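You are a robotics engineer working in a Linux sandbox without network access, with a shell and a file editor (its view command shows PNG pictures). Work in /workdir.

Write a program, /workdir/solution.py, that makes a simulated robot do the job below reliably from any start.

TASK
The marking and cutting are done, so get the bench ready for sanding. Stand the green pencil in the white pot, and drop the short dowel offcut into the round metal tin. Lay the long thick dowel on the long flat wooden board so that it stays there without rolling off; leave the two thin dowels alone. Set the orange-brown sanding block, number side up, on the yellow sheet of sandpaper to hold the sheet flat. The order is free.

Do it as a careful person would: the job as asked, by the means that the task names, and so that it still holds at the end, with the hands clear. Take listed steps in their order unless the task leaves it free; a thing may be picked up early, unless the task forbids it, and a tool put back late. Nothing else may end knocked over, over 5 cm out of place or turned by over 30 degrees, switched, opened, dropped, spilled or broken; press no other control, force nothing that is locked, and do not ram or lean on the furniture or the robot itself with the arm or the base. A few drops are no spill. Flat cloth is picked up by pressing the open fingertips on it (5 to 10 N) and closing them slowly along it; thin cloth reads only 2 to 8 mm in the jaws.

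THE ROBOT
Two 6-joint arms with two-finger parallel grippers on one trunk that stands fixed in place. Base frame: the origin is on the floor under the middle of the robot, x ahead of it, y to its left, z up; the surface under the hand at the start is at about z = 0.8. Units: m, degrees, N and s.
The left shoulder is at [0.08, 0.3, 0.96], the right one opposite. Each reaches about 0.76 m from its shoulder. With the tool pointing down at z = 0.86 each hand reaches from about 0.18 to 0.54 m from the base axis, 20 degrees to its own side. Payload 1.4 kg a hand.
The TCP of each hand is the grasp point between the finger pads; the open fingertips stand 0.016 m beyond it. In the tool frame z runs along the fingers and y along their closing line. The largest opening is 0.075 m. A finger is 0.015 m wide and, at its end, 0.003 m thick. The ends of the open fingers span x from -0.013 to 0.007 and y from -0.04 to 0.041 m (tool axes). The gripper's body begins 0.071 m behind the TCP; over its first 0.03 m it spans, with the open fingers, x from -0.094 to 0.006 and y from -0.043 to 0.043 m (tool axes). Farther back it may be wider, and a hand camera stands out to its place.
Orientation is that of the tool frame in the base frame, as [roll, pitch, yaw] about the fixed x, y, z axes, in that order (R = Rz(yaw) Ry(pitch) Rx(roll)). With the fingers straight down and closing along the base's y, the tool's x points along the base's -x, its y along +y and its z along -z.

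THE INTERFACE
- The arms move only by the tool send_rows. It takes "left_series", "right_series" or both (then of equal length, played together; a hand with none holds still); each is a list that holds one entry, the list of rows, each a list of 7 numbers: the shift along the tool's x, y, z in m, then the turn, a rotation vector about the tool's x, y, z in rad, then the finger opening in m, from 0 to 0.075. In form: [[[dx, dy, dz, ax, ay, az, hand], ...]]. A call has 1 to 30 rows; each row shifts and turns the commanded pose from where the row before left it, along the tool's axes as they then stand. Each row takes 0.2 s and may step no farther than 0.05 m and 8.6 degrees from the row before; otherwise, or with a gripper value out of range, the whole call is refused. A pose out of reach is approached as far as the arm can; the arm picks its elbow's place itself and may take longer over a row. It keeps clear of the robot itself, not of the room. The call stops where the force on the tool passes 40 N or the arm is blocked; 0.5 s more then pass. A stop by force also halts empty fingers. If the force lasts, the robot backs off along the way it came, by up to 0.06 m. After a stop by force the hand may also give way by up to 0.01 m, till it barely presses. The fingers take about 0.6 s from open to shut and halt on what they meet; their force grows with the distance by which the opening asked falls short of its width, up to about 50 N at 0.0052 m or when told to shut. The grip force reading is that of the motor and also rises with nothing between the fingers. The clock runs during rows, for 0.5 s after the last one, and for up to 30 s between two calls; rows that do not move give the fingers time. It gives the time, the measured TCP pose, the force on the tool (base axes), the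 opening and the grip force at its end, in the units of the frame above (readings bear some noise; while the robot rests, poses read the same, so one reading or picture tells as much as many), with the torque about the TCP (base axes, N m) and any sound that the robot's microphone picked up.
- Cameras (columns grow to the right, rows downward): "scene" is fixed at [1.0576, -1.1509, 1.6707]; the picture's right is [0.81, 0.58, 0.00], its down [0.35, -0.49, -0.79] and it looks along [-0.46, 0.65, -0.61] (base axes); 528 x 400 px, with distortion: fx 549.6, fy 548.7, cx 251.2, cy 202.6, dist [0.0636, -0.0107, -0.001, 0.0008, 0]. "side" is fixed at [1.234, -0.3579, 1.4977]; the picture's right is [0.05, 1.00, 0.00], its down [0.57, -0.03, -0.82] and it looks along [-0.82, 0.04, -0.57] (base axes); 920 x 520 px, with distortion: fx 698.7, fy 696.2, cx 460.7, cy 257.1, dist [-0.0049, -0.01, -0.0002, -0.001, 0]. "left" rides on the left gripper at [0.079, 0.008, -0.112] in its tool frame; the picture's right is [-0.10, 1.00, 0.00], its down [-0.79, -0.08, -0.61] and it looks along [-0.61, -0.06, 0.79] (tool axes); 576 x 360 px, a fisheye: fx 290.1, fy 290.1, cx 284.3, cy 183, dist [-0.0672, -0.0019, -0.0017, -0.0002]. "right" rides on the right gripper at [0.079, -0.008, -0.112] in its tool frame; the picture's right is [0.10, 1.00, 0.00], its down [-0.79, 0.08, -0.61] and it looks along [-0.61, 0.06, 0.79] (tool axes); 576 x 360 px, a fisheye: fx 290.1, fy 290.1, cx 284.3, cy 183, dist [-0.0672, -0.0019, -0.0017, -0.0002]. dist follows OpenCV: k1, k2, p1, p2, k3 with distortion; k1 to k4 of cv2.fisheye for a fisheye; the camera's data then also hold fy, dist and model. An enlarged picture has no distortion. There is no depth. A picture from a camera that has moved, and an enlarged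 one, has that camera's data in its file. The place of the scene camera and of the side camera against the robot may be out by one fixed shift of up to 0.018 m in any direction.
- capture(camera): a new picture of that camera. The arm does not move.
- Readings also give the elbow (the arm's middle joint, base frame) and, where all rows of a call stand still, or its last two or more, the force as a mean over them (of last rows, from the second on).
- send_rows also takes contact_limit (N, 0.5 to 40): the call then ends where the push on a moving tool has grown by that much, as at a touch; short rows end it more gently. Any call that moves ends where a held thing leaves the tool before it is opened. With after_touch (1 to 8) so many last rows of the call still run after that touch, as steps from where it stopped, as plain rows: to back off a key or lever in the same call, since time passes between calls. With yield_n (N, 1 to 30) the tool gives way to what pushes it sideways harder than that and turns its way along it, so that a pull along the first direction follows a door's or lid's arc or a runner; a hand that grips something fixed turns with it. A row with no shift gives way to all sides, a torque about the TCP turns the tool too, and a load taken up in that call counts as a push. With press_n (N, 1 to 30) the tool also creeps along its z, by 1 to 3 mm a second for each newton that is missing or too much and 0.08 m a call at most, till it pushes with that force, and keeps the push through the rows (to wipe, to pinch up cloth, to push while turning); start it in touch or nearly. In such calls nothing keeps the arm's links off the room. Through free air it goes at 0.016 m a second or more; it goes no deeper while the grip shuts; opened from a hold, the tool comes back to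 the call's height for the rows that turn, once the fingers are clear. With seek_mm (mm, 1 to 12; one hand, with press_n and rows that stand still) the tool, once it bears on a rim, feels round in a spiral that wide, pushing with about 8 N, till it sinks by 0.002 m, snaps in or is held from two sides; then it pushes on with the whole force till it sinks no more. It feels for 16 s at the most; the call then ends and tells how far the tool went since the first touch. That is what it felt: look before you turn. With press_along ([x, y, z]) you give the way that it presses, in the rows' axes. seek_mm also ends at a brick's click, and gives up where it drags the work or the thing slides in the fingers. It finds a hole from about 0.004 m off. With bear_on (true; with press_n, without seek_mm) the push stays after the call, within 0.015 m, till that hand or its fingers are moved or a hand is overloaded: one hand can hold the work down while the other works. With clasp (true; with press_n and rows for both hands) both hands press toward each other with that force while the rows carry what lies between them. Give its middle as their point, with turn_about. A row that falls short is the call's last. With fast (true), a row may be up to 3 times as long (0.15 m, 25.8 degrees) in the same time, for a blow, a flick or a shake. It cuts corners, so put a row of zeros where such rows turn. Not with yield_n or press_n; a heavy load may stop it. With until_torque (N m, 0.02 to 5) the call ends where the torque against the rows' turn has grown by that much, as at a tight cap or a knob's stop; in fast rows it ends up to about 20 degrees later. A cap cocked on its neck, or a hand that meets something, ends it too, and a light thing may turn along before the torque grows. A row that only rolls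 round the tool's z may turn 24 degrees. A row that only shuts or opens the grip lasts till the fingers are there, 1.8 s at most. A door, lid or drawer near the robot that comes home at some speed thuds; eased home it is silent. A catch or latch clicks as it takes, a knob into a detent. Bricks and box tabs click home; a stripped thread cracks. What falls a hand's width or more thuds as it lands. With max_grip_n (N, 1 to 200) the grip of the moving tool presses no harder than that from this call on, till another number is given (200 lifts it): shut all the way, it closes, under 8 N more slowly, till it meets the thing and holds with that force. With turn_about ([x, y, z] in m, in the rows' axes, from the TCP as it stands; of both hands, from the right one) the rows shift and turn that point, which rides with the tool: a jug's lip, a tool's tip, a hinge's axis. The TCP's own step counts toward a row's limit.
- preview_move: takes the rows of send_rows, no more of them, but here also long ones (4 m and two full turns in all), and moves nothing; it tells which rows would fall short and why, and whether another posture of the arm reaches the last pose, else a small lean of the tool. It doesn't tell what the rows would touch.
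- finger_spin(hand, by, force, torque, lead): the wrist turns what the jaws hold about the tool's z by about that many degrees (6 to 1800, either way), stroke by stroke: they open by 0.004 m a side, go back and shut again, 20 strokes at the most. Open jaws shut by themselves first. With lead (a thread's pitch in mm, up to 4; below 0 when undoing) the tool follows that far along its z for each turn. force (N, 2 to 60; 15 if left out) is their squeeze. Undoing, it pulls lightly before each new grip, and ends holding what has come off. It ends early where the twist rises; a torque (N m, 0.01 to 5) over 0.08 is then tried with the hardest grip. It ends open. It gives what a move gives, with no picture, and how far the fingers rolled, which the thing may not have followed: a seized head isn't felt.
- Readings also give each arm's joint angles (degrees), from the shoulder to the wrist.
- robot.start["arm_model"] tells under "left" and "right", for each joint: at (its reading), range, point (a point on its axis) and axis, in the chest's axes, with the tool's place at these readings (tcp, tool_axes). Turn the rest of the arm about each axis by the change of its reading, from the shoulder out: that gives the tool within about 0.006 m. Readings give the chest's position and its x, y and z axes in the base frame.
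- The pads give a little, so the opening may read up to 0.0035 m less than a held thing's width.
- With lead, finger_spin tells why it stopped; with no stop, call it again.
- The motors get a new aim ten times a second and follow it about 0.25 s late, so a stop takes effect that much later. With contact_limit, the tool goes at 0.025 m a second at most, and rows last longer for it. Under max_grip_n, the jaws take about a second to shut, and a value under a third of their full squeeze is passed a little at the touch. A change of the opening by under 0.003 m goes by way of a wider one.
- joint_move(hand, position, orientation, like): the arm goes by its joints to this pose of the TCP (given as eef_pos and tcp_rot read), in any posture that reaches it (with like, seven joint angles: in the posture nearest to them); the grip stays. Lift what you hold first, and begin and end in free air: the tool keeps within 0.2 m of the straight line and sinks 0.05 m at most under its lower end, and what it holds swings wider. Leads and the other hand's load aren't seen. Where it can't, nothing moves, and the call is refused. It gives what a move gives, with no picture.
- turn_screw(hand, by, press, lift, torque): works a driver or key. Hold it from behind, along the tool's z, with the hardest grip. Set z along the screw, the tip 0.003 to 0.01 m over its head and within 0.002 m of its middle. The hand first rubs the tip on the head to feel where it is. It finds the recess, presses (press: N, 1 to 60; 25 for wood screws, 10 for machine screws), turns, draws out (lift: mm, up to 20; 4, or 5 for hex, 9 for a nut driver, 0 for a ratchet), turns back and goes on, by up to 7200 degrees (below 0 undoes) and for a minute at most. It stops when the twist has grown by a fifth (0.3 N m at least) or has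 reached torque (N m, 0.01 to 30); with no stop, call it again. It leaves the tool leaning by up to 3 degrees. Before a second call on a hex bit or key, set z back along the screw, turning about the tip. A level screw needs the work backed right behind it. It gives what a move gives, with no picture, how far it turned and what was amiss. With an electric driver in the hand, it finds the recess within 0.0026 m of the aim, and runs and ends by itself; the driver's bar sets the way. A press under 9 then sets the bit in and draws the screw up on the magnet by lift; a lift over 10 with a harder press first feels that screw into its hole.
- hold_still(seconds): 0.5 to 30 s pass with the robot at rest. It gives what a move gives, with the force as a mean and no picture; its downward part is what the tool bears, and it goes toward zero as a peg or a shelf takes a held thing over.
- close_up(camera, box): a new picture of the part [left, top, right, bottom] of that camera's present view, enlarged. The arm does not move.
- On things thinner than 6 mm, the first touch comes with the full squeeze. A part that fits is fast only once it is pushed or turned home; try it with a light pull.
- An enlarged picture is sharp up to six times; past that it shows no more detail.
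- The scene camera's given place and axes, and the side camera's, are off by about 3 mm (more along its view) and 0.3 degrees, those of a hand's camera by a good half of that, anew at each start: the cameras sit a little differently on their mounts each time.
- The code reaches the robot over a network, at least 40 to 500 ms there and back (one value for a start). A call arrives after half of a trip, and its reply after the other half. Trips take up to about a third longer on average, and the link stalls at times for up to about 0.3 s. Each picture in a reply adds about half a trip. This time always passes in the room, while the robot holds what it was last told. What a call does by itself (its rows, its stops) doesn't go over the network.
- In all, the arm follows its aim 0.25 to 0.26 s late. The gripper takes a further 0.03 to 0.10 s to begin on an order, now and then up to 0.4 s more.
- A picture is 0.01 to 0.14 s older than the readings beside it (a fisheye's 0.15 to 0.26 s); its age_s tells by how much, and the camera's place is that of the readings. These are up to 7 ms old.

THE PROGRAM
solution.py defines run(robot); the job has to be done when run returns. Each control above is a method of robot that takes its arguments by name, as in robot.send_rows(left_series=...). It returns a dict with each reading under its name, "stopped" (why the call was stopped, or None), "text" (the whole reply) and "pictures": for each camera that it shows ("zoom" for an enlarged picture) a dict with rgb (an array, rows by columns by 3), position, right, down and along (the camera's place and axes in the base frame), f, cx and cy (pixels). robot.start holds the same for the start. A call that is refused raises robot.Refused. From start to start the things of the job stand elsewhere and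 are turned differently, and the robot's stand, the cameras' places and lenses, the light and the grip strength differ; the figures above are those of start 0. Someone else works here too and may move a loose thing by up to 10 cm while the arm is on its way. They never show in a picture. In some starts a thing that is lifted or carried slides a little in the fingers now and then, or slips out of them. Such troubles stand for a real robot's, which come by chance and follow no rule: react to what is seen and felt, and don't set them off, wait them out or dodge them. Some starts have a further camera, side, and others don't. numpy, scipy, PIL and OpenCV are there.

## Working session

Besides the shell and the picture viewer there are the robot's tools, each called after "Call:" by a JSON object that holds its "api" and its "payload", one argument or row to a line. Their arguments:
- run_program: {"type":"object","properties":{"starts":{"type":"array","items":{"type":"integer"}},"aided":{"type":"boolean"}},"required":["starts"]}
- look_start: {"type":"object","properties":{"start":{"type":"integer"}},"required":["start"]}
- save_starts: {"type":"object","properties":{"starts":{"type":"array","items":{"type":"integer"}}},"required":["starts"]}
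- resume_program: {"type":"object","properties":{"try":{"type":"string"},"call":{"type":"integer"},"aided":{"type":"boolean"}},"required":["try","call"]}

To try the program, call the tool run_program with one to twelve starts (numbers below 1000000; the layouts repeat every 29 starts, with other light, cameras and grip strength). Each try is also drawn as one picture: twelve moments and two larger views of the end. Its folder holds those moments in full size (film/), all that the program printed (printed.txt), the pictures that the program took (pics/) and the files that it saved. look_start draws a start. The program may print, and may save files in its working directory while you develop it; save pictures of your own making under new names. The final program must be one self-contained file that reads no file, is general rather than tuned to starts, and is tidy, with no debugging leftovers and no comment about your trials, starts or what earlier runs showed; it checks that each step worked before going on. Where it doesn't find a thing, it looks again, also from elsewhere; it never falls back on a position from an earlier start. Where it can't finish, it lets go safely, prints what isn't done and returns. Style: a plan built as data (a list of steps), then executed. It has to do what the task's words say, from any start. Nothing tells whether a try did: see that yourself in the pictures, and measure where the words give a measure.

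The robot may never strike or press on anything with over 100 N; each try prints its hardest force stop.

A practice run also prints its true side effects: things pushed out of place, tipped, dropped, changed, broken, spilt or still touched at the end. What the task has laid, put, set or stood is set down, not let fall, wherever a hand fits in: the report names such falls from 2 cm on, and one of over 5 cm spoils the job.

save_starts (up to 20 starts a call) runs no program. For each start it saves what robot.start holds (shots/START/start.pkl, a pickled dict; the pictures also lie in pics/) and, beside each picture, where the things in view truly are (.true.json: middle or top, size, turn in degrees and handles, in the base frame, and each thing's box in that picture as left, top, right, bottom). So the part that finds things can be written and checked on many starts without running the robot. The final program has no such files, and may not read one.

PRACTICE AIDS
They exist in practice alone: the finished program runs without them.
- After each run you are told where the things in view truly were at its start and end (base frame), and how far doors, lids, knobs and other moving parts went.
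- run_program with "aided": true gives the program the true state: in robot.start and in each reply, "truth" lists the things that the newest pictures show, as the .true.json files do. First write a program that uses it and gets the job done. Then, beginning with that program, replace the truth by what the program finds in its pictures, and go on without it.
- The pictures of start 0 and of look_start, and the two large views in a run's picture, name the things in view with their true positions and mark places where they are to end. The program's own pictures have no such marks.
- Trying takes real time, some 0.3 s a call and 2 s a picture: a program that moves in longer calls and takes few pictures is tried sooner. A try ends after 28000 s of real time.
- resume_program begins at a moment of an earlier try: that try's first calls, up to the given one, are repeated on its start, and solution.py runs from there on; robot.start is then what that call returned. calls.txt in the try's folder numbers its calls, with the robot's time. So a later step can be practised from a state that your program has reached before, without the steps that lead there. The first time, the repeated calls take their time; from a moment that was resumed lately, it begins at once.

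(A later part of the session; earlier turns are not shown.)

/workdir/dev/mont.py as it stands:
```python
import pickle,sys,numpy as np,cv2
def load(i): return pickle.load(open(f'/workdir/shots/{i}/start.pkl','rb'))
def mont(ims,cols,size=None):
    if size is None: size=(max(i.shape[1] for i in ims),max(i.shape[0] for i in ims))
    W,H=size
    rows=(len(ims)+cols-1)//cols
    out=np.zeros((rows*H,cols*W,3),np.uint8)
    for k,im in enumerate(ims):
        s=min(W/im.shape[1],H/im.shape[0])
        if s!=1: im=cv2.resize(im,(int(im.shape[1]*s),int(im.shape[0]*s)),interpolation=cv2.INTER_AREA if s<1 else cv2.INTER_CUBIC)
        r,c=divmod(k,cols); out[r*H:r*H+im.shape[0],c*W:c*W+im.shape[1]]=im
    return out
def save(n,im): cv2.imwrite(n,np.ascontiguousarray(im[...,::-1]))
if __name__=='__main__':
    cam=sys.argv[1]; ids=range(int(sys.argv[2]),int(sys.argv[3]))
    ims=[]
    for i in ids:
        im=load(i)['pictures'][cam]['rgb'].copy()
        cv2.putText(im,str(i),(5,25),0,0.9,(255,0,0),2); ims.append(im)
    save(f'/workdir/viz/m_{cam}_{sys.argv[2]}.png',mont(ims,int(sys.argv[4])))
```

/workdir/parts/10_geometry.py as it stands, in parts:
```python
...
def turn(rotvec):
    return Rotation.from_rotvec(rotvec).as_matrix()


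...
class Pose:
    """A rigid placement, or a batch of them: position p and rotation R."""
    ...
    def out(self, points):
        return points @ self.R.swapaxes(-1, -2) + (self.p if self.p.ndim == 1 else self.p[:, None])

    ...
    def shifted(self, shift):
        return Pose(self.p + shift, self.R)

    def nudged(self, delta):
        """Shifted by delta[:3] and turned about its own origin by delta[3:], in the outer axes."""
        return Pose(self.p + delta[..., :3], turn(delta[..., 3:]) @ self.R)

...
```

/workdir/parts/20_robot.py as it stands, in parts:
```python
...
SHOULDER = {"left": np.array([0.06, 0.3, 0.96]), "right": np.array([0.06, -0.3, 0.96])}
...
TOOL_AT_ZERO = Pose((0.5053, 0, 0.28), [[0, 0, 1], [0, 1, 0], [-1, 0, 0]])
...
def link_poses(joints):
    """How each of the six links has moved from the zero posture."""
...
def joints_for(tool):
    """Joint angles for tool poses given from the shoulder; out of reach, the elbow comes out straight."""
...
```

```bash
cd /workdir; head -90 runs/005_start0/printed.txt | cut -c1-250; ls runs/005_start0 | head -70 | tr '\n' ' '
```

```text
#5 t8 scene 7.1s 999-9999998 moved ['board', 'dowel', 'thin dowel', 'pot', 'tin', 'block', 'sheet', 'pencil', 'grey block', 'offcut'] dowel[-1.   5.7  0. ] block[ 0.1  5.3 -0. ] board[-3.1  6.7  0. ]
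#6 t8 side 1.0s 999-69999-9 moved []
#8 t20 right 2.1s 999-8999895 moved ['dowel']
#10 t25 right 1.6s 999959-99-6 moved ['dowel', 'thin dowel', 'other thin dowel']
#12 t32 right 1.5s 9999-99999- moved ['other thin dowel']
#15 t41 left 1.7s 99799999996 moved ['dowel']
#17 t46 left 0.9s 9948-99998- moved []
#19 jaws 48 -> 48.1 grip 0.1 moved [-0.6 -0.2  0.2]
#21 t58 right 0.6s 9999-9-79-- moved []
#22 settle x1 to [ 441.8 -306.9  861.2] err [1.1 0.9 0.7] lead [-0.9  0.5 -3.9] F [-1.5 -0.5  1.2]
#23 t62 right 0.6s 9979-9-99-- moved []
#29 settle x6 to [ 441.8 -306.9  821. ] err [-0.8 -0.5 -2. ] lead [ 1.  -1.2  5.5] F [ 3.1 -0.1 -0.9]
pick miss 0.0021711311258364365
#30 jaws 0 -> 31.5 grip 49.8 moved [ 0.2 -0.1  0.2]
#32 t76 right 0.3s 9698-9-98-- moved [] | dowel in hand [-0.1 -0.7  3. ] ax [-57.3  -0.1  -0. ] w 31.5
#34 t80 right 0.3s 9299--6999- moved [] | dowel in hand [-0.1 -0.7  3. ] ax [-57.3  -0.1  -0. ] w 31.5
#35 t80 scene 0.9s 99999999998 moved [] | dowel in hand [ 0.3 -0.3  3.2] ax [-57.3  -0.1   0.1] w 31.5
#36 t80 side 0.9s 999969899-9 moved [] | dowel in hand [ 3.2 -0.3  2.9] ax [-57.3  -0.2  -0.1] w 31.5
#37 settle x1 to [ 322.4 -305.6  881.9] err [-0.5 -0.5 -0.6] lead [ 2.8 -2.1  5.9] F [-1.3  0.3 -3.6]
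#39 settle x2 to [ 322.4 -305.6  866.9] err [-1.5  0.5 -1.6] lead [ 3.2 -3.9  2.6] F [-0.5 -1.6 -2.9]
#42 settle x3 to [ 322.4 -305.6  856.9] err [ 0.7 -0.4 -0.1] lead [-2.1 -3.6  1.8] F [2.3 1.7 0.1]
place miss 0.0008385914345888466
#43 t93 right 0.3s 9698--8999- moved [] | dowel in hand [ 3.2 -0.3  2.9] ax [-57.3  -0.2  -0.1] w 31.5
#44 jaws 37 -> 36.4 grip 0.0 moved [ 0.  -0.4  0. ]
#45 jaws 48 -> 48.6 grip 0.1 moved [-0.5 -1.7  0.9]
#46 t100 right 0.4s 9699--6999- moved []
#48 t103 right 0.4s 9899-99999- moved []
#49 jaws 24 -> 24.4 grip 0.1 moved [0.2 0.1 0.2]
#51 t109 right 0.6s 9999-9-99-- moved ['pencil']
#53 settle x2 to [ 510.5 -222.2  841.8] err [-0.4  0.4 -0.3] lead [-2.9  0.5 -7.5] F [-0.2 -0.1  1.5]
#54 t113 right 0.6s 9989-9-99-- moved ['pencil']
#55 settle x1 to [ 511.7 -229.2  816. ] err [-0.4  4.4  2.7] lead [ -2.5  -3.9 -10.2] F [-2.1  1.1  3. ]
pick miss 0.005217116851842539
#56 jaws 0 -> 6.5 grip 5.6 moved [ 0.8 -0.   0.1]
#58 t126 right 0.3s 9968-8-99-- moved [] | pencil in hand [43.6 -0.6 18.3] ax [-57.3  -0.2  -0.1] w 6.5
#62 t142 right 0.2s --------6-- moved [] pencil[ 5.9 -2.6  2.6] pot[ 1.2 16.7 -7. ] | pencil in hand [43.7 -0.8 18.8] ax [-57.3  -0.3   0.3] w 5.5
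#63 t142 scene 0.8s 99991999997 moved [] pot[ 1.3 16.7 -7. ] | pencil in hand [43.9 -1.2 15.9] ax [-57.3  -0.3   1.2] w 5.5
#64 t142 side 0.8s 999909997-9 moved [] pot[ 1.2 16.5 -7. ] | pencil in hand [44.9 -0.9 12.9] ax [-57.3  -0.3   1.6] w 5.5
#65 settle x1 to [ 537.2 -614.2 1054.5] err [-1.5 -0.9  1.5] lead [-2.7 -2.1  8.5] F [ 3.6 -2.7 -1.4]
#66 settle x1 to [ 537.2 -614.2  949.5] err [-1.9 -1.7 15.3] lead [-0.9 -0.4 -6.7] F [-0.4  0.9  1.2]
#69 settle x3 to [ 537.2 -614.2  939.5] err [-0.2 -0.   0.7] lead [ 1.   0.7 -9.1] F [-2.4  1.3  2.6]
place miss 0.0007778760787939347
#70 t157 right 0.2s ----7------ moved [] | pencil in hand [44.9 -0.9 12.9] ax [-57.3  -0.3   1.6] w 5.5
#71 jaws 13 -> 13.0 grip 0.0 moved [ 0.5  0.7 -0.5]
#72 jaws 24 -> 23.7 grip 0.0 moved [ 0.   0.1 -0.2]
#73 t164 right 0.2s ----7---0-- moved [] pencil[11.4  3.3  0.8]
#75 t168 right 0.3s ----90--8-6 moved [] pencil[24.5 -3.8  5.2] dowel[16.5  2.2  0.3]
#76 jaws 52 -> 51.7 grip 0.0 moved [ 0.4  0.3 -0.3]
#78 t176 right 0.6s --4808-90-3 moved [] pencil[  19.4 -103.1   49.2] pot[ 13.2 -62.4  -1. ] dowel[16.4  2.   0.4]
#79 t176 scene 0.7s 50990999094 moved [] pencil[  19.4 -104.1   49.2] pot[ 12.2 -62.4  -1. ] dowel[16.4  2.   0.4]
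#80 t176 side 0.7s 909909990-8 moved ['offcut'] pencil[  18.3 -104.    50.2] pot[ 12.1 -62.3  -1. ] dowel[16.3  2.1  0.4]
#82 settle x2 to [ 529.2 -489.5  859.8] err [1.6 0.2 0.8] lead [-2.7 -3.4 -7.7] F [ 0.4 -0.1  3.5]
#83 t183 right 0.6s --3709-90-2 moved [] pencil[ 14.3 -93.   67.2] pot[  7.1 -48.2   4. ] dowel[16.3  2.1  0.4]
#87 settle x4 to [ 536.1 -489.5  821.5] err [-0.2  0.2  0.6] lead [ -1.4  -3.2 -13.1] F [-2.9  1.3  3.9]
pick miss 0.0006269855569571663
#88 jaws 0 -> 29.6 grip 49.5 moved [ 2.1 -1.2 -1.2]
#90 t195 right 0.3s --2607-90-3 moved [] pencil[ 15.8 -80.9  85.2] pot[ -2.4 -33.1  13. ] dowel[16.8  2.1  0.4] | offcut in hand [2.  1.  5.6] ax [-51.8   0.3  24.6] w 29.6
#92 t201 right 0.3s --6919-90-2 moved [] pencil[ 13.3 -84.5  86.3] pot[ -3.1 -33.6  13. ] dowel[16.4  1.8  0.4] | offcut in hand [2.  1.  5.6] ax [-51.8   0.3  24.6] w 29.6
#93 t201 scene 0.6s 40990999097 moved [] pencil[ 13.3 -84.4  86.3] pot[ -3.1 -33.6  13. ] dowel[16.4  1.9  0.4] | offcut in hand [3.5 2.5 7.7] ax [-51.6   0.5  24.8] w 29.6
#94 t201 side 0.6s 909909990-3 moved [] pencil[ 13.4 -84.4  86.3] pot[ -3.1 -33.5  13. ] dowel[16.5  1.9  0.4] | offcut in hand [3.5 2.5 7.7] ax [-51.6   0.5  24.8] w 29.6
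#95 settle x1 to [ 606.6 -305.6  918.4] err [ 0.8 -0.1  0.9] lead [ 0.4 -0.4 -3.6] F [ 0.9 -0.4 -0.2]
#100 settle x5 to [ 611.1 -308.2  883.3] err [-0.6  0.2 -0.8] lead [ 2.1 -1.   6.5] F [-0.9  0.  -1.3]
#102 settle x2 to [ 612.4 -309.   873.4] err [-0.5  0.2 -1. ] lead [ 1.4 -1.6  4.1] F [-2.6 -0.4 -1. ]
place miss 0.001083652886941711
#103 t216 right 0.3s --3908--0-9 moved [] pencil[ 13.4 -84.3  86.3] pot[ -3.1 -33.4  13. ] dowel[16.5  2.   0.4] | offcut in hand [3.5 2.5 7.7] ax [-51.6   0.5  24.8] w 29.6
#104 jaws 36 -> 35.6 grip 0.1 moved [ 0.1 -0.2  0.2]
#105 jaws 47 -> 46.8 grip 0.0 moved [ 2.3 -0.2  4.7]
#106 t224 right 0.3s --3907--0-- moved [] pencil[ 13.5 -84.3  86.3] pot[ -3.  -33.4  13. ] offcut[-22.6  10.2  43.4] dowel[16.6  2.   0.4]
#108 t227 right 0.3s --8918--0-0 moved [] pencil[ 13.3 -84.3  86.3] pot[ -3.2 -33.4  13. ] offcut[-22.7  10.1  43.4] dowel[16.4  1.9  0.4]
#109 jaws 75 -> 74.6 grip 0.1 moved [-0.1 -0.   1.4]
#111 t235 right 0.4s --13--69-8- moved ['block'] pencil[ 13.2 -84.7  86.3] pot[ -3.2 -33.7  13. ] offcut[-22.8   9.8  43.4] dowel[16.3  1.6  0.4]
#112 settle x1 to [533.4 114.  859.3] err [-0.4  0.6 -1.3] lead [-0.6 -0.  -4.5] F [-8.7 -6.4 -0.9]
#113 t238 right 0.7s --11--99-8- moved ['block'] pencil[ 13.3 -84.6  86.2] pot[ -3.1 -33.7  13. ] offcut[-22.8   9.8  43.4] dowel[16.4  1.7  0.4]
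#118 settle x5 to [542.6 115.3 820.7] err [-0.2  0.6 -0.3] lead [-2.2 -5.4 -3.9] F [ 0.5 -0.1 -0.4]
pick miss 0.0007080821039494047
#119 jaws 0 -> 62.9 grip 49.1 moved [-0.7 -1.4  0.2]
#121 t251 right 0.3s --00--99-6- moved [] pencil[ 13.3 -84.6  86.2] pot[ -3.1 -33.7  13. ] offcut[-22.7   9.8  43.4] dowel[16.4  1.7  0.4] | block in hand [-2.4  0.   7.4] ax [-44.2   0.2  36.5] w 62.9
#123 t256 right 0.3s --05-889-60 moved [] pencil[ 13.6 -84.8  86.2] pot[ -2.7 -33.9  13. ] offcut[-22.5   9.7  43.4] dowel[16.6  1.6  0.4] | block in hand [-1.9 -0.4  7.4] ax [-44.1   0.1  36.6] w 62.9
#124 t256 scene 0.7s 40990979090 moved [] pencil[ 13.6 -84.8  86.2] pot[ -2.6 -33.9  13. ] offcut[-22.4   9.7  43.4] dowel[16.7  1.6  0.4] | block in hand [-1.9 -0.4  7.4] ax [-44.1   0.1  36.6] w 62.9
#125 t256 side 0.7s 909909590-0 moved [] pencil[ 13.7 -84.9  86.2] pot[ -2.6 -34.   13. ] offcut[-22.4   9.6  43.4] dowel[16.7  1.4  0.4] | block in hand [-1.9 -0.3  7.3] ax [-44.1   0.1  36.6] w 62.9
#126 settle x1 to [555.2 -90.3 840.6] err [-1.8  0.4 -4.1] lead [ 6.9  0.1 15.5] F [ 2.8  2.2 -2.5]
#127 settle x1 to [555.2 -90.3 830.6] err [3.1 1.4 7.7] lead [ 3.8 -1.2  7.8] F [ 6.2  3.  -1.3]
#133 settle x6 to [555.2 -90.3 820.6] err [0.6 0.4 0.1] lead [ 1.6 -0.4  1.6] F [-1.  -0.6 -0.4]
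place miss 0.0007203372666202224
#134 t272 right 0.3s ---2-489-60 moved [] pencil[ 13.8 -85.6  86.2] pot[ -2.6 -34.7  13. ] offcut[-22.3   8.8  43.4] dowel[16.7  0.9  0.4] | block in hand [-2.7 -0.7  6.9] ax [-44.    0.2  36.7] w 62.9
#135 jaws 69 -> 68.6 grip 0.1 moved [0.5 0.1 0.2]
#136 jaws 75 -> 72.5 grip 0.0 moved [0.1 0.  0.3]
#137 t279 right 0.3s --03-449-60 moved [] pencil[ 13.8 -85.6  86.2] pot[ -2.5 -34.7  13. ] offcut[-22.3   8.8  43.4] dowel[16.8  0.9  0.4]
#139 t282 right 0.3s --09-919-91 moved [] pencil[ 13.9 -85.7  86.2] pot[ -2.4 -34.8  13. ] offcut[-22.2   8.7  43.4] dowel[16.9  0.8  0.4]
#142 t288 scene 0.5s 50990989090 moved [] pencil[ 13.9 -85.5  86.2] pot[ -2.4 -34.6  13. ] offcut[-22.2   8.9  43.4] dowel[16.9  1.1  0.4]
calls.txt film film.png log.pkl pics printed.txt solution.py v005.jpg v006.jpg v008.jpg v010.jpg v012.jpg v015.jpg v017.jpg v021.jpg v023.jpg v032.jpg v034.jpg v035.jpg v036.jpg v043.jpg v046.jpg v048.jpg v051.jpg v054.jpg v058.jpg v062.jpg v063.jpg v064.jpg v070.jpg v073.jpg v075.jpg v078.jpg v079.jpg v080.jpg v083.jpg v090.jpg v092.jpg v093.jpg v094.jpg v103.jpg v106.jpg v108.jpg v111.jpg v113.jpg v121.jpg v123.jpg v124.jpg v125.jpg v134.jpg v137.jpg v139.jpg v142.jpg v143.jpg 
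```

View /workdir/runs/005_start0/film.png

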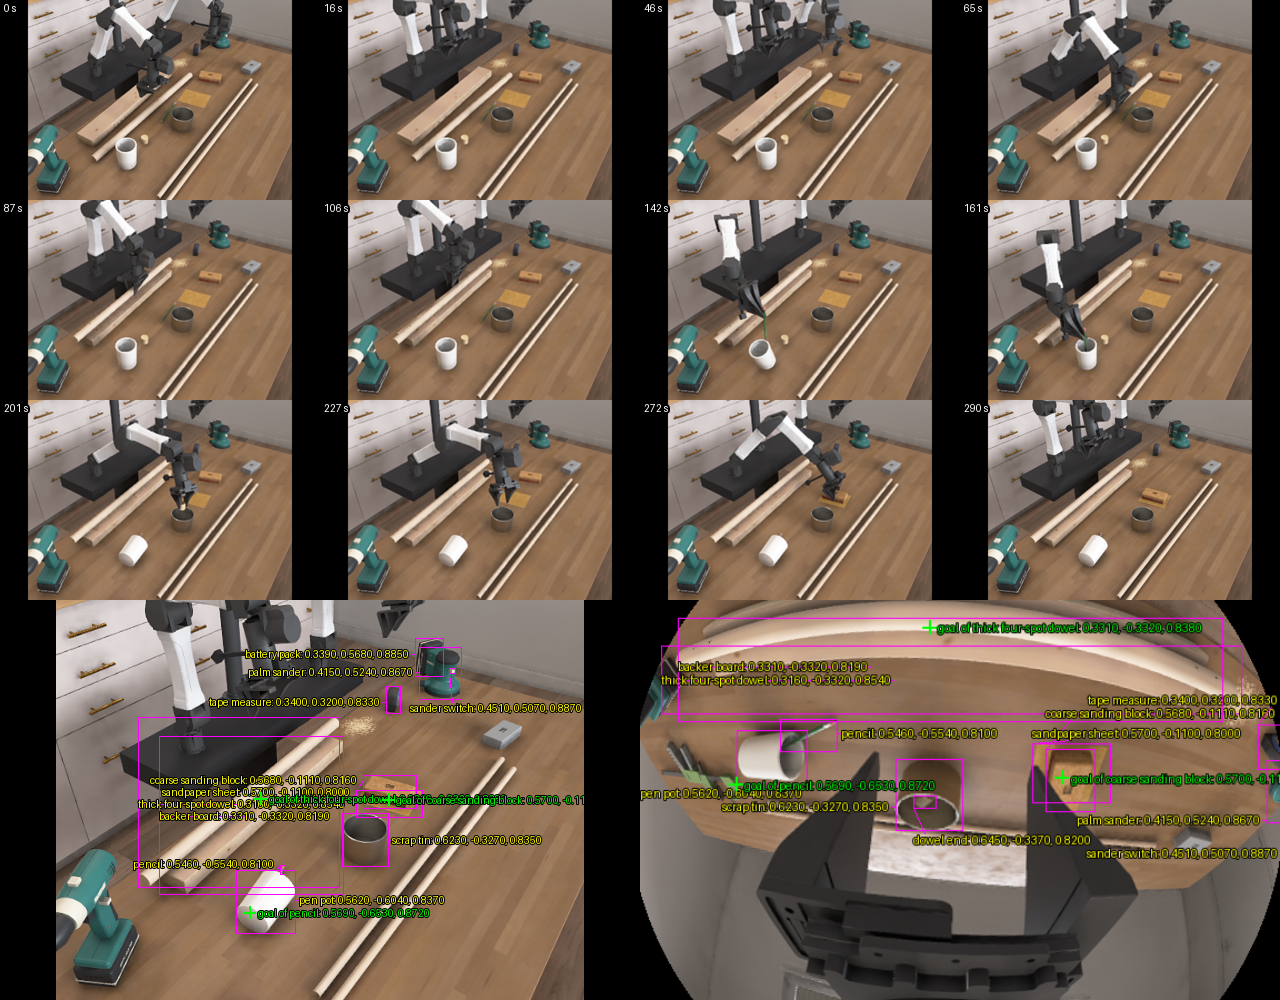

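```bash
cd /workdir/dev; export OPENBLAS_NUM_THREADS=1; cat > vv.py <<'E'
import sys,glob,cv2
from mont import mont,save
run=glob.glob('/workdir/runs/'+sys.argv[1]+'*')[0]
ims=[cv2.imread(f'{run}/v{int(n):03d}.jpg')[...,::-1] for n in sys.argv[2].split(',')]
W=int(sys.argv[4]) if len(sys.argv)>4 else 576
save('/workdir/viz/a.png',mont(ims,int(sys.argv[3]) if len(sys.argv)>3 else 3,(W,W*5//8)))
E
python3 vv.py 005 58,63,64,75,79,80 3 640; sed -n 56,80p ../runs/005_start0/calls.txt | cut -c1-200; python3 - <<'E'
from lib import *
L=pickle.load(open('/workdir/runs/005_start0/log.pkl','rb')); n=0
for name,k,r in L[1:]:
    if name=='look': continue
    n+=1
    if 57<=n<=78 and name=='send_rows':
        print(n,r['t'],len(k['right_series'][0]),np.array(r['right_eef_pos'])*1e3,r['right_tcp_rot'],r['right_joint angles'],r['right_force'],r['right_width'],r['right_grasp_force'])
    if 43<=n<=80 and name=='capture': print(n,[(t['name'][:6],t['centre'],t.get('tilt')) for t in r['truth'] if t['name'] in('pencil','pen pot','thick four-spot dowel')])
E
```

```text
56 124.0 s send_rows
57 125.6 s send_rows
58 126.0 s capture
59 133.5 s send_rows
60 140.4 s send_rows
61 141.8 s send_rows
62 142.2 s capture
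63 143.0 s capture
64 144.3 s capture
65 147.1 s send_rows
66 151.8 s send_rows
67 154.7 s send_rows
68 155.9 s send_rows
69 157.2 s send_rows
70 157.5 s capture
71 161.4 s send_rows
72 164.1 s send_rows
73 164.4 s capture
74 167.7 s send_rows
75 168.1 s capture
76 171.8 s send_rows
77 176.1 s send_rows
78 176.4 s capture
79 177.6 s capture
80 178.8 s capture
43 [('pencil', [0.525, -0.286, 0.804], 0), ('pen po', [0.561, -0.638, 0.85], 0), ('thick ', [0.333, -0.331, 0.854], 1)]
46 [('pencil', [0.525, -0.286, 0.804], 0), ('pen po', [0.561, -0.638, 0.85], 0), ('thick ', [0.333, -0.331, 0.854], 0)]
48 [('pencil', [0.525, -0.286, 0.804], 0), ('pen po', [0.561, -0.638, 0.85], 0), ('thick ', [0.333, -0.331, 0.854], 0)]
51 [('pencil', [0.525, -0.286, 0.804], 0), ('pen po', [0.561, -0.638, 0.85], 0), ('thick ', [0.333, -0.331, 0.854], 0)]
54 [('pencil', [0.525, -0.286, 0.804], 0), ('pen po', [0.561, -0.638, 0.85], 0), ('thick ', [0.333, -0.331, 0.854], 0)]
57 125.6 4 [ 513.4 -251.   817. ] [177.1, 2.2, -82.8] [10.8, 51.2, 0.0, 67.9, 63.6, 87.6, -86.5] [-1.0, 1.3, -1.3] 0.0065 5.8
58 [('pencil', [0.52, -0.288, 0.807], 9), ('pen po', [0.561, -0.638, 0.85], 0), ('thick ', [0.333, -0.331, 0.854], 0)]
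59 133.5 30 [ 610.4 -386.7  915. ] [-158.5, 28.7, -126.0] [-9.4, 41.6, 0.0, 67.4, 38.1, 76.4, -53.8] [6.9, -1.1, 0.5] 0.0065 6.2
60 140.4 30 [ 550.9 -630.  1035.9] [156.5, 87.1, 146.5] [-42.6, 27.7, 0.0, 100.0, -34.5, 57.4, -0.5] [3.8, -2.1, -1.3] 0.0055 49.8
61 141.8 3 [ 549.2 -631.4 1037.2] [152.3, 87.4, 142.3] [-42.9, 27.5, 0.0, 100.2, -35.0, 57.2, -0.3] [3.5, -2.1, -1.0] 0.0055 50.4
62 [('pencil', [0.557, -0.631, 0.997], 86), ('pen po', [0.558, -0.654, 0.857], 17), ('thick ', [0.333, -0.331, 0.854], 0)]
63 [('pencil', [0.557, -0.631, 0.997], 86), ('pen po', [0.558, -0.654, 0.857], 17), ('thick ', [0.333, -0.331, 0.854], 0)]
64 [('pencil', [0.557, -0.631, 0.997], 86), ('pen po', [0.558, -0.654, 0.857], 17), ('thick ', [0.333, -0.331, 0.854], 0)]
65 147.1 5 [ 547.4 -636.9 1049.3] [1.3, 89.2, -9.6] [-43.4, 27.4, 0.0, 100.9, -39.2, 57.6, 0.5] [3.6, -2.7, -1.4] 0.0055 49.9
66 151.8 19 [ 546.6 -638.1  958.3] [-20.8, 87.8, -31.9] [-43.5, 38.9, 0.0, 107.9, -59.3, 57.6, 0.5] [-0.4, 0.9, 1.2] 0.0055 50.5
67 154.7 10 [ 547.4 -637.1  934. ] [2.2, 89.2, -8.7] [-43.4, 42.0, 0.0, 108.0, -60.9, 57.5, 0.5] [-1.3, 0.3, 3.2] 0.0055 49.6
68 155.9 2 [ 547.6 -636.9  934. ] [3.7, 89.2, -7.1] [-43.3, 42.0, 0.0, 107.9, -60.8, 57.5, 0.6] [-1.7, 1.2, 1.7] 0.0055 50.5
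69 157.2 2 [ 548.1 -636.5  933.9] [33.4, 89.1, 22.6] [-43.3, 42.0, 0.0, 107.9, -60.9, 57.6, 1.0] [-2.4, 1.3, 2.6] 0.0055 49.7
70 [('pencil', [0.557, -0.638, 0.895], 89), ('pen po', [0.561, -0.638, 0.85], 0), ('thick ', [0.333, -0.331, 0.854], 0)]
71 161.4 12 [ 548.6 -635.8  933.4] [43.3, 88.9, 32.5] [-43.2, 42.0, 0.0, 107.9, -60.8, 57.6, 1.2] [-1.4, 0.9, 1.7] 0.013 0.0
72 164.1 9 [ 548.6 -635.7  933.2] [44.7, 88.9, 33.9] [-43.2, 42.0, 0.0, 107.9, -60.8, 57.6, 1.2] [-2.3, 1.1, 1.4] 0.0237 0.0
73 [('pencil', [0.548, -0.641, 0.895], 93), ('pen po', [0.561, -0.638, 0.85], 0), ('thick ', [0.333, -0.331, 0.854], 0)]
74 167.7 10 [ 482.9 -619.4  947.8] [113.6, 88.1, 102.6] [-48.0, 30.1, 0.0, 123.5, -62.7, 53.0, 1.2] [2.5, -3.0, -2.4] 0.0237 0.1
75 [('pencil', [0.535, -0.634, 0.891], 106), ('pen po', [0.561, -0.638, 0.85], 0), ('thick ', [0.316, -0.332, 0.854], 56)]
76 171.8 3 [ 483.3 -619.1  947.5] [114.4, 88.1, 103.4] [-48.0, 30.2, 0.0, 123.5, -62.7, 53.0, 1.2] [-0.6, -0.1, 0.0] 0.0517 0.0
77 176.1 17 [ 536.2 -510.1  887.4] [177.3, 25.5, 178.7] [-26.1, 47.4, 0.0, 59.4, 50.8, 77.1, -22.9] [-7.9, 4.0, -1.6] 0.0517 0.0
78 [('pencil', [0.54, -0.535, 0.847], 101), ('pen po', [0.546, -0.575, 0.851], 64), ('thick ', [0.316, -0.332, 0.854], 56)]
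79 [('pencil', [0.54, -0.534, 0.847], 101), ('pen po', [0.547, -0.575, 0.851], 64), ('thick ', [0.316, -0.332, 0.854], 56)]
80 [('pencil', [0.541, -0.534, 0.846], 101), ('pen po', [0.547, -0.575, 0.851], 64), ('thick ', [0.316, -0.332, 0.854], 56)]
```

View /workdir/viz/a.png

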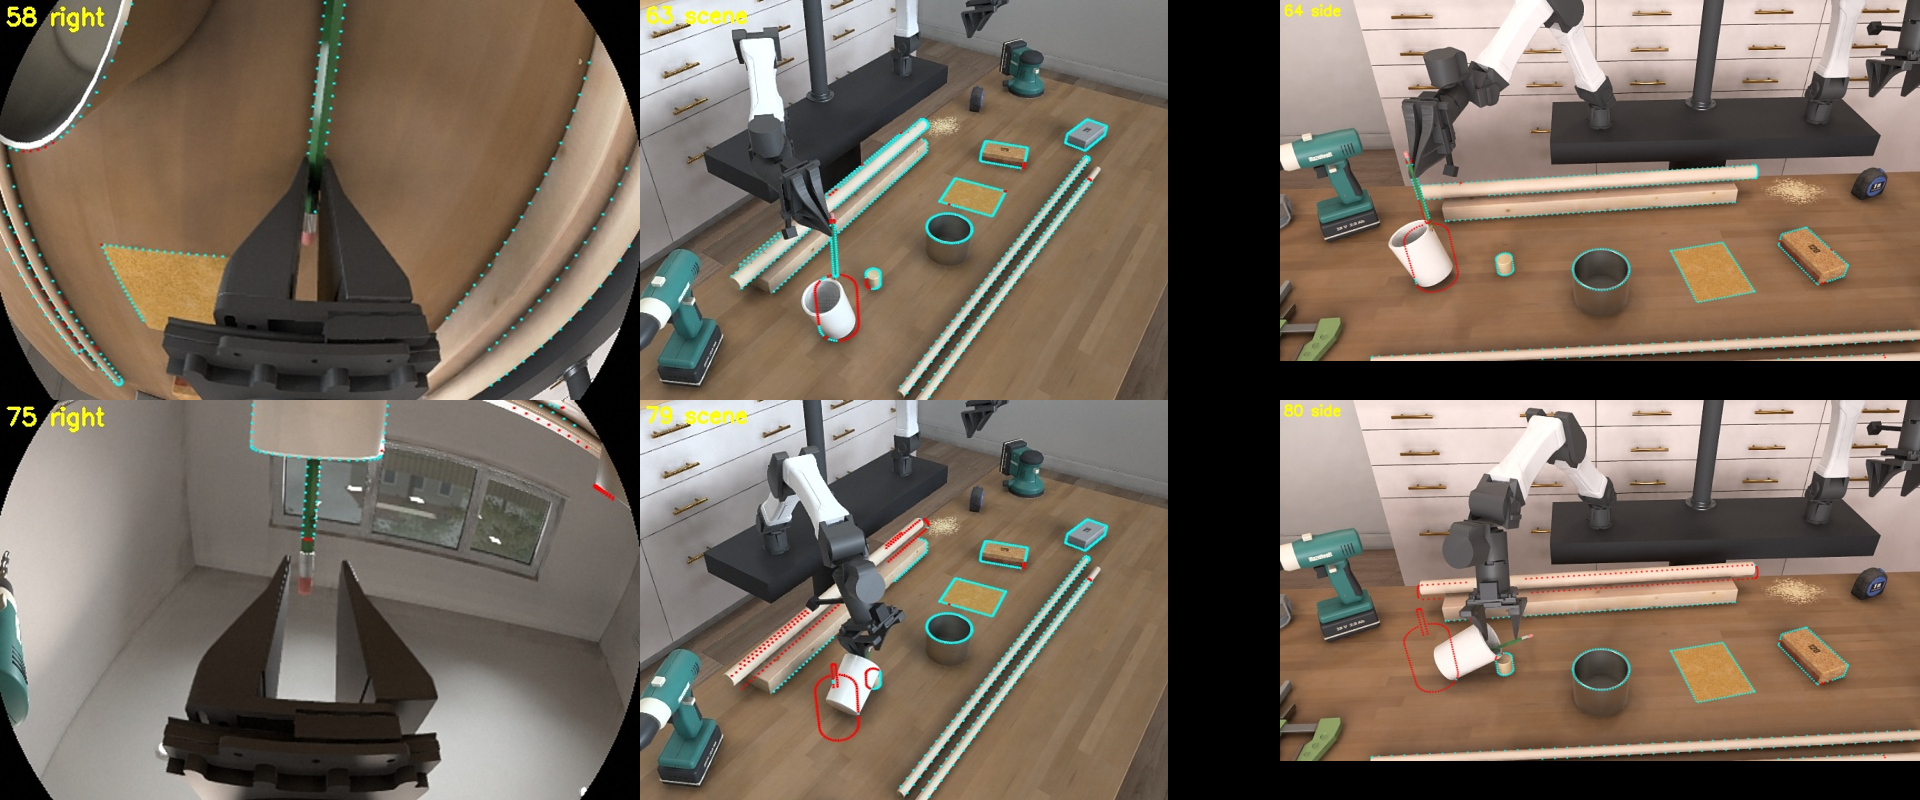

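```bash
cd /workdir/dev; export OPENBLAS_NUM_THREADS=1; cat > fr1.py <<'E'
from lib import *
from scipy.optimize import least_squares
np.set_printoptions(precision=2)
L=pickle.load(open(glob.glob('/workdir/runs/'+sys.argv[1]+'*')[0]+'/log.pkl','rb')); h='right'
rd=lambda r:Pose(r[h+'_eef_pos'],Rotation.from_euler('xyz',r[h+'_tcp_rot'],degrees=True).as_matrix())
T0=rd(L[0][2]); T=Pose(); P=[];ends=[];reads=[];n=0;ns=[]
for name,k,r in L[1:]:
    if name=='look': continue
    n+=1
    if name=='send_rows' and h+'_series' in k:
        if r['stopped']: break
        for row in k[h+'_series'][0]: T=T@Pose(row[:3],turn(row[3:6])); P.append(T)
        ends.append(len(P)-1); reads.append(joints_for(rd(r).shifted(-SHOULDER[h]))); ns.append(n)
P=Pose([p.p for p in P],[p.R for p in P]); reads=np.array(reads)
def sim(x):
    q=joints_for((T0.nudged(x[6:12])@P).shifted(-SHOULDER[h])); y=q[0].copy(); out=[]
    for qq in q:
        reach=(link_poses(y)[5]@TOOL_AT_ZERO).p[:2] if 0 else None
        y=np.clip(y,qq-x[:6],qq+x[:6]); out.append(y)
    return np.array(out)[ends]+x[12:18],q[ends]
s=least_squares(lambda x:np.r_[(sim(x)[0]-reads).ravel(),x[12:]*.5],np.r_[np.radians([.2,.6,.6,.5,.35,.35]),np.zeros(12)],x_scale=.01,loss='soft_l1',f_scale=.003)
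print('f',np.degrees(s.x[:6]),'G',s.x[6:9]*1e3,np.degrees(s.x[9:12]),'bias',np.degrees(s.x[12:]))
y,q=sim(s.x); fk=lambda q:(link_poses(q)[5]@TOOL_AT_ZERO).p
e=(fk(y)-fk(reads))*1e3; e0=(fk(q)-fk(reads))*1e3
print('rms',e.std(0),abs(e).max(0),'none',e0.std(0),abs(e0).max(0),np.degrees(y-reads).std(0))
if len(sys.argv)>2:
  for i in range(len(ns)): print(ns[i],np.degrees(q[i]-reads[i]),np.degrees(q[i]-y[i]),e[i].round(0))
E
python3 fr1.py 005 1 | head -75
```

```text
f [0.19 0.72 0.43 0.35 0.36 0.18] G [ 0.47  0.47 -0.23] [-0.12  0.    0.1 ] bias [-0.    0.12  0.2   0.04  0.23  0.09]
rms [1.75 1.47 3.96] [ 4.81  3.85 10.76] none [2.25 1.72 6.71] [ 7.1   5.3  15.96] [0.13 0.42 0.42 0.39 0.28 0.18]
1 [ 0.31 -0.31 -0.97  0.48 -0.12  0.01] [ 0.03 -0.63 -0.62  0.32 -0.23 -0.06] [ 1.  2. -0.]
2 [ 0.24 -0.55  0.36 -0.11 -0.21  0.3 ] [ 0.19 -0.84  0.23 -0.39 -0.59  0.09] [-1.  2. -2.]
7 [ 0.27  0.49 -0.57 -0.11 -0.13  0.06] [ 0.13  0.6  -0.62 -0.39 -0.57  0.05] [-1.  2.  0.]
9 [-0.22  0.5  -0.42 -0.13  0.15 -0.34] [-0.19  0.6  -0.62  0.32 -0.57  0.04] [ 2.  1. -0.]
11 [ 0.34 -0.7   0.55 -0.5  -0.47 -0.28] [ 0.19 -0.84  0.23 -0.39 -0.56 -0.28] [-1.  1. -2.]
13 [-0.35 -0.57  0.53  0.24 -0.06  0.11] [-0.19 -0.84  0.23  0.32 -0.59  0.09] [-0.  1. -2.]
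19 [-0.24 -0.35  0.33  0.22 -0.03  0.02] [-0.19 -0.84  0.23  0.32 -0.59  0.09] [ 1.  1. -2.]
20 [ 0.27  0.71 -0.29  0.06  0.05 -0.37] [ 0.19  0.6  -0.62 -0.39  0.13 -0.28] [-4.  0. -2.]
22 [ 0.21  0.73 -0.15  0.03 -0.13 -0.22] [ 0.19  0.6   0.23 -0.39  0.13 -0.28] [ 0. -1.  1.]
24 [ 0.11  0.41  0.79 -0.82 -0.23 -0.21] [ 0.14  0.6   0.23 -0.39 -0.05 -0.13] [-1. -1. -1.]
25 [ 0.08  0.15  0.65 -0.64 -0.33 -0.14] [ 0.05  0.21  0.23 -0.39 -0.15 -0.11] [-1. -0. -1.]
26 [ 0.12 -0.13  0.55 -0.49 -0.43 -0.1 ] [ 0.02 -0.07  0.11 -0.21 -0.25 -0.05] [-1.  0. -1.]
27 [ 0.04 -0.32  0.29 -0.17 -0.42 -0.08] [ 0.06 -0.35  0.   -0.06 -0.35 -0.  ] [-1. -0. -1.]
28 [-0.01 -0.56  0.13 -0.   -0.43 -0.13] [-0.02 -0.54 -0.26  0.26 -0.34  0.02] [-1. -0. -1.]
29 [ 0.06 -0.7  -0.13  0.27 -0.42 -0.06] [-0.06 -0.77 -0.42  0.32 -0.34 -0.03] [-2.  1. -2.]
30 [ 0.08 -0.72 -0.05  0.2  -0.42 -0.05] [-0.06 -0.77 -0.42  0.32 -0.34 -0.03] [-2.  1. -2.]
31 [ 0.02 -1.49 -1.22  0.75 -0.58 -0.06] [-0.05 -0.84 -0.62  0.32 -0.34 -0.02] [ 3. -0.  7.]
33 [-0.06 -1.17  0.07 -0.3  -0.68 -0.39] [ 0.09 -0.84  0.23 -0.39 -0.07 -0.28] [ 1. -2.  2.]
37 [ 0.42 -1.07 -0.04 -0.28 -1.34 -0.11] [ 0.19 -0.84  0.23 -0.39 -0.59 -0.1 ] [ 2. -1.  3.]
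38 [ 0.19  0.02  0.02 -0.51 -1.41  0.13] [ 0.19  0.6   0.23 -0.39 -0.59  0.09] [ 3. -2.  4.]
39 [-0.08 -0.05 -0.37 -0.24 -1.17 -0.21] [-0.05  0.6   0.22 -0.39 -0.59  0.09] [ 4. -2.  5.]
40 [-0.1  -0.42  0.33 -0.44 -0.92 -0.44] [-0.19  0.6   0.23 -0.39 -0.35 -0.27] [ 2. -1.  5.]
41 [-0.24 -0.64  0.51 -0.19 -0.89 -0.68] [-0.19  0.24  0.23 -0.39 -0.12 -0.28] [-1. -3.  3.]
42 [-0.11 -0.46  0.28  0.27 -0.95 -0.66] [-0.19  0.02  0.23 -0.14 -0.08 -0.28] [-1. -2.  3.]
44 [-0.09 -0.44  0.24  0.29 -0.84 -0.45] [-0.19  0.02  0.23 -0.14 -0.08 -0.28] [-1. -2.  3.]
45 [-0.11 -0.29  0.17  0.1  -0.23  0.03] [-0.19  0.02  0.23 -0.14 -0.08 -0.28] [-0. -0.  2.]
47 [-0.13 -0.49 -0.47  0.24 -0.22  0.03] [-0.16 -0.84 -0.62  0.32 -0.08 -0.25] [-1. -0. -2.]
49 [-0.15 -0.52 -0.39  0.2  -0.22  0.01] [-0.16 -0.84 -0.62  0.32 -0.08 -0.25] [-1. -0. -2.]
50 [ 0.25  0.21  0.41 -0.28  0.07  0.25] [ 0.19  0.6  -0.62  0.32  0.13  0.09] [-2.  0. -1.]
52 [ 0.12  0.92  0.21 -0.06  0.33 -0.05] [ 0.19  0.6   0.23 -0.39  0.13  0.09] [-2. -0. -2.]
53 [ 0.07  0.95  0.08 -0.03  0.33 -0.06] [ 0.06  0.6   0.08 -0.19  0.13 -0.21] [-2.  0. -3.]
55 [-0.49  1.13  0.39 -0.55  0.34 -0.57] [-0.19  0.6   0.23 -0.39  0.13 -0.28] [-1. -2. -5.]
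56 [-0.37  1.09  0.53 -0.54  0.05 -0.34] [-0.19  0.6   0.23 -0.39  0.13 -0.28] [-2. -2. -5.]
57 [-0.33 -0.42 -1.01  0.71  0.04 -0.34] [-0.19 -0.84 -0.62  0.32  0.13 -0.28] [-0. -2. -1.]
59 [-0.29 -1.09  0.32  0.05  0.39 -0.05] [-0.19 -0.84  0.23 -0.39  0.13  0.09] [-2. -0.  1.]
60 [-0.37 -1.    0.3  -0.82  0.03 -0.15] [-0.19 -0.84  0.23 -0.39  0.13  0.09] [-1. -2.  3.]
61 [-0.31 -1.01  0.34 -0.84 -0.14 -0.02] [-0.19 -0.84  0.23 -0.39  0.13  0.09] [-1. -2.  2.]
65 [-0.13 -0.74  0.06 -0.57 -0.23  0.14] [-0.19 -0.76  0.23 -0.39 -0.39  0.09] [1. 1. 2.]
66 [ 0.05  0.67  0.07 -0.24 -0.12  0.29] [-0.12  0.6   0.23 -0.39 -0.37  0.09] [ 2.  2. -0.]
67 [ 0.15  0.79 -0.22  0.18 -0.12  0.44] [ 0.07  0.6  -0.04 -0.39 -0.26  0.09] [ 1.  1. -3.]
68 [ 0.24  0.84 -0.36  0.53 -0.22  0.57] [ 0.17  0.6  -0.23 -0.01 -0.27  0.09] [ 0.  1. -4.]
69 [ 0.29  0.86 -0.41  0.77 -0.28  0.28] [ 0.19  0.6  -0.37  0.32 -0.38  0.09] [ 0.  2. -4.]
71 [ 0.21  0.76 -0.43  0.95 -0.19 -0.01] [ 0.19  0.6  -0.37  0.32 -0.38  0.09] [-0.  1. -4.]
72 [ 0.2   0.75 -0.45  0.96 -0.18 -0.02] [ 0.19  0.6  -0.37  0.32 -0.38  0.09] [-0.  1. -3.]
74 [-0.14 -0.71  0.15 -0.06  0.34  0.09] [-0.19 -0.84  0.23 -0.39  0.13  0.09] [ 0.  1. -2.]
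76 [-0.22 -0.76  0.16 -0.06  0.42  0.12] [-0.19 -0.84  0.23 -0.39  0.13  0.09] [-0.  1. -2.]
77 [ 0.12  0.84 -1.16  0.65 -0.6  -0.53] [ 0.19  0.6  -0.62  0.32 -0.59 -0.28] [ 0. -1.  0.]
81 [ 0.02  0.61  0.37 -0.83 -0.77 -0.44] [ 0.19  0.6   0.23 -0.39 -0.59 -0.28] [ 0. -3. -0.]
82 [-0.11  0.43  0.84 -0.99 -0.71 -0.27] [ 0.09  0.39  0.23 -0.39 -0.59 -0.19] [-1. -2. -3.]
84 [-0.12  0.99  0.19 -0.8  -0.67 -0.01] [ 0.19  0.6   0.23 -0.39 -0.59  0.09] [-0. -3. -3.]
85 [-0.13  1.39 -0.19 -0.66 -0.54  0.24] [ 0.19  0.6  -0.07 -0.35 -0.56  0.09] [-1. -3. -6.]
86 [-0.16  1.7  -0.49 -0.52 -0.42  0.29] [ 0.17  0.6  -0.46 -0.21 -0.43  0.09] [-2. -2. -9.]
87 [-0.19  1.85 -0.64 -0.46 -0.29 -0.01] [ 0.14  0.6  -0.62 -0.08 -0.31  0.09] [ -3.  -2. -11.]
88 [-0.2   1.63 -0.6   0.2  -0.2  -0.01] [ 0.14  0.6  -0.62 -0.08 -0.31  0.09] [ -5.  -1. -10.]
89 [-0.32 -0.95 -1.2   0.78 -0.13 -0.23] [-0.12 -0.84 -0.62  0.32 -0.21 -0.15] [ 0. -2.  4.]
91 [ 0.22  0.96 -1.12  0.34 -0.67  0.41] [ 0.19  0.6  -0.62  0.32 -0.59  0.09] [ 1.  0. -1.]
95 [ 0.19  0.47 -0.02 -0.29 -0.51  0.24] [ 0.19  0.6  -0.62  0.32 -0.59  0.09] [ 1.  0. -1.]
96 [ 0.03  0.22  1.4  -1.1  -0.22 -0.13] [-0.14  0.6   0.23 -0.39 -0.31 -0.28] [-1.  2. -2.]
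97 [-0.08  0.1   0.56 -0.59  0.06 -0.03] [-0.19  0.3   0.23 -0.39 -0.02 -0.28] [-0.  1.  0.]
98 [-0.06 -0.09 -0.1   0.03  0.15  0.04] [-0.19  0.09 -0.45  0.05  0.13 -0.17] [-1.  1. -0.]
99 [-0.04 -0.31 -0.51  0.11  0.16  0.14] [-0.17 -0.07 -0.62  0.32  0.13 -0.1 ] [1. 1. 2.]
100 [-0.08 -0.61 -0.01 -0.41  0.23  0.16] [-0.15 -0.27 -0.62  0.32  0.13  0.  ] [1. 1. 1.]
101 [-0.12 -0.25 -0.07 -0.2   0.2   0.1 ] [-0.19 -0.19  0.23 -0.39  0.13 -0.06] [1. 1. 2.]
102 [-0.13  0.21 -1.2   0.64  0.16  0.07] [-0.19  0.2   0.11 -0.14  0.11 -0.12] [2. 1. 6.]
104 [-0.04  0.17 -1.05  0.54 -0.06  0.06] [-0.19  0.2   0.11 -0.14  0.11 -0.12] [2. 1. 6.]
105 [-0.04 -0.05  0.29 -0.15 -0.02  0.07] [-0.19  0.2   0.11 -0.14  0.11 -0.12] [-0.  1.  1.]
107 [ 0.18 -0.17 -1.15  0.55 -0.33  0.41] [ 0.19  0.6  -0.62  0.32 -0.16  0.09] [ 1. -0. 10.]
109 [ 0.16 -0.11 -0.96  0.35 -0.2   0.06] [ 0.19  0.6  -0.62  0.32 -0.16  0.09] [ 1. -0.  8.]
110 [ 0.24  0.23  1.05 -1.09 -0.25 -0.12] [ 0.19  0.6   0.23 -0.39 -0.59 -0.28] [-1.  1. -0.]
112 [ 0.04  0.48  0.18 -0.4   0.33 -0.6 ] [-0.03  0.6  -0.62 -0.39  0.13 -0.28] [-3. -1. -4.]
114 [-0.3   1.3  -1.4   0.26  0.43 -0.45] [-0.19  0.6  -0.62 -0.39  0.13 -0.28] [-0. -1. -4.]
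115 [-0.12  0.78 -0.37  0.03 -0.02 -0.03] [-0.19  0.6  -0.62  0.15  0.13 -0.12] [-1. -0. -3.]
116 [-0.01  0.48 -0.04  0.48 -0.37  0.15] [-0.01  0.03  0.23 -0.15 -0.31  0.09] [-2. -2. -4.]
```

```bash
cd /workdir/dev; export OPENBLAS_NUM_THREADS=1; python3 vv.py 005 23,34,46,54,92,108,113,123,139 3; python3 t_plan.py "[2,5,6,8,18,20,25,27,28]" 0 | sed 's/.*blo/blo/'
```

```text
blo l c4.2 t48 r5 j23 > c0.4 t48 r5 j27 |  1.9s
blo l c13.8 t49 r-10 j37 > c4.5 t49 r-10 j10 |  1.0s
blo NONE |  1.4s
blo l c3.6 t48 r0 j37 > c1.3 t48 r0 j15 |  1.7s
blo r c5.9 t48 r-5 j12 > c0.8 t48 r-5 j60 |  0.7s
blo l c3.6 t48 r0 j47 > c1.2 t48 r0 j20 |  2.4s
blo l c3.6 t48 r0 j45 > c1.3 t48 r0 j15 |  0.7s
blo r c4.0 t48 r-5 j21 > c0.1 t48 r-5 j59 |  0.6s
blo r c1.3 t40 r0 j27 > c0.0 t40 r0 j70 |  1.5s
```

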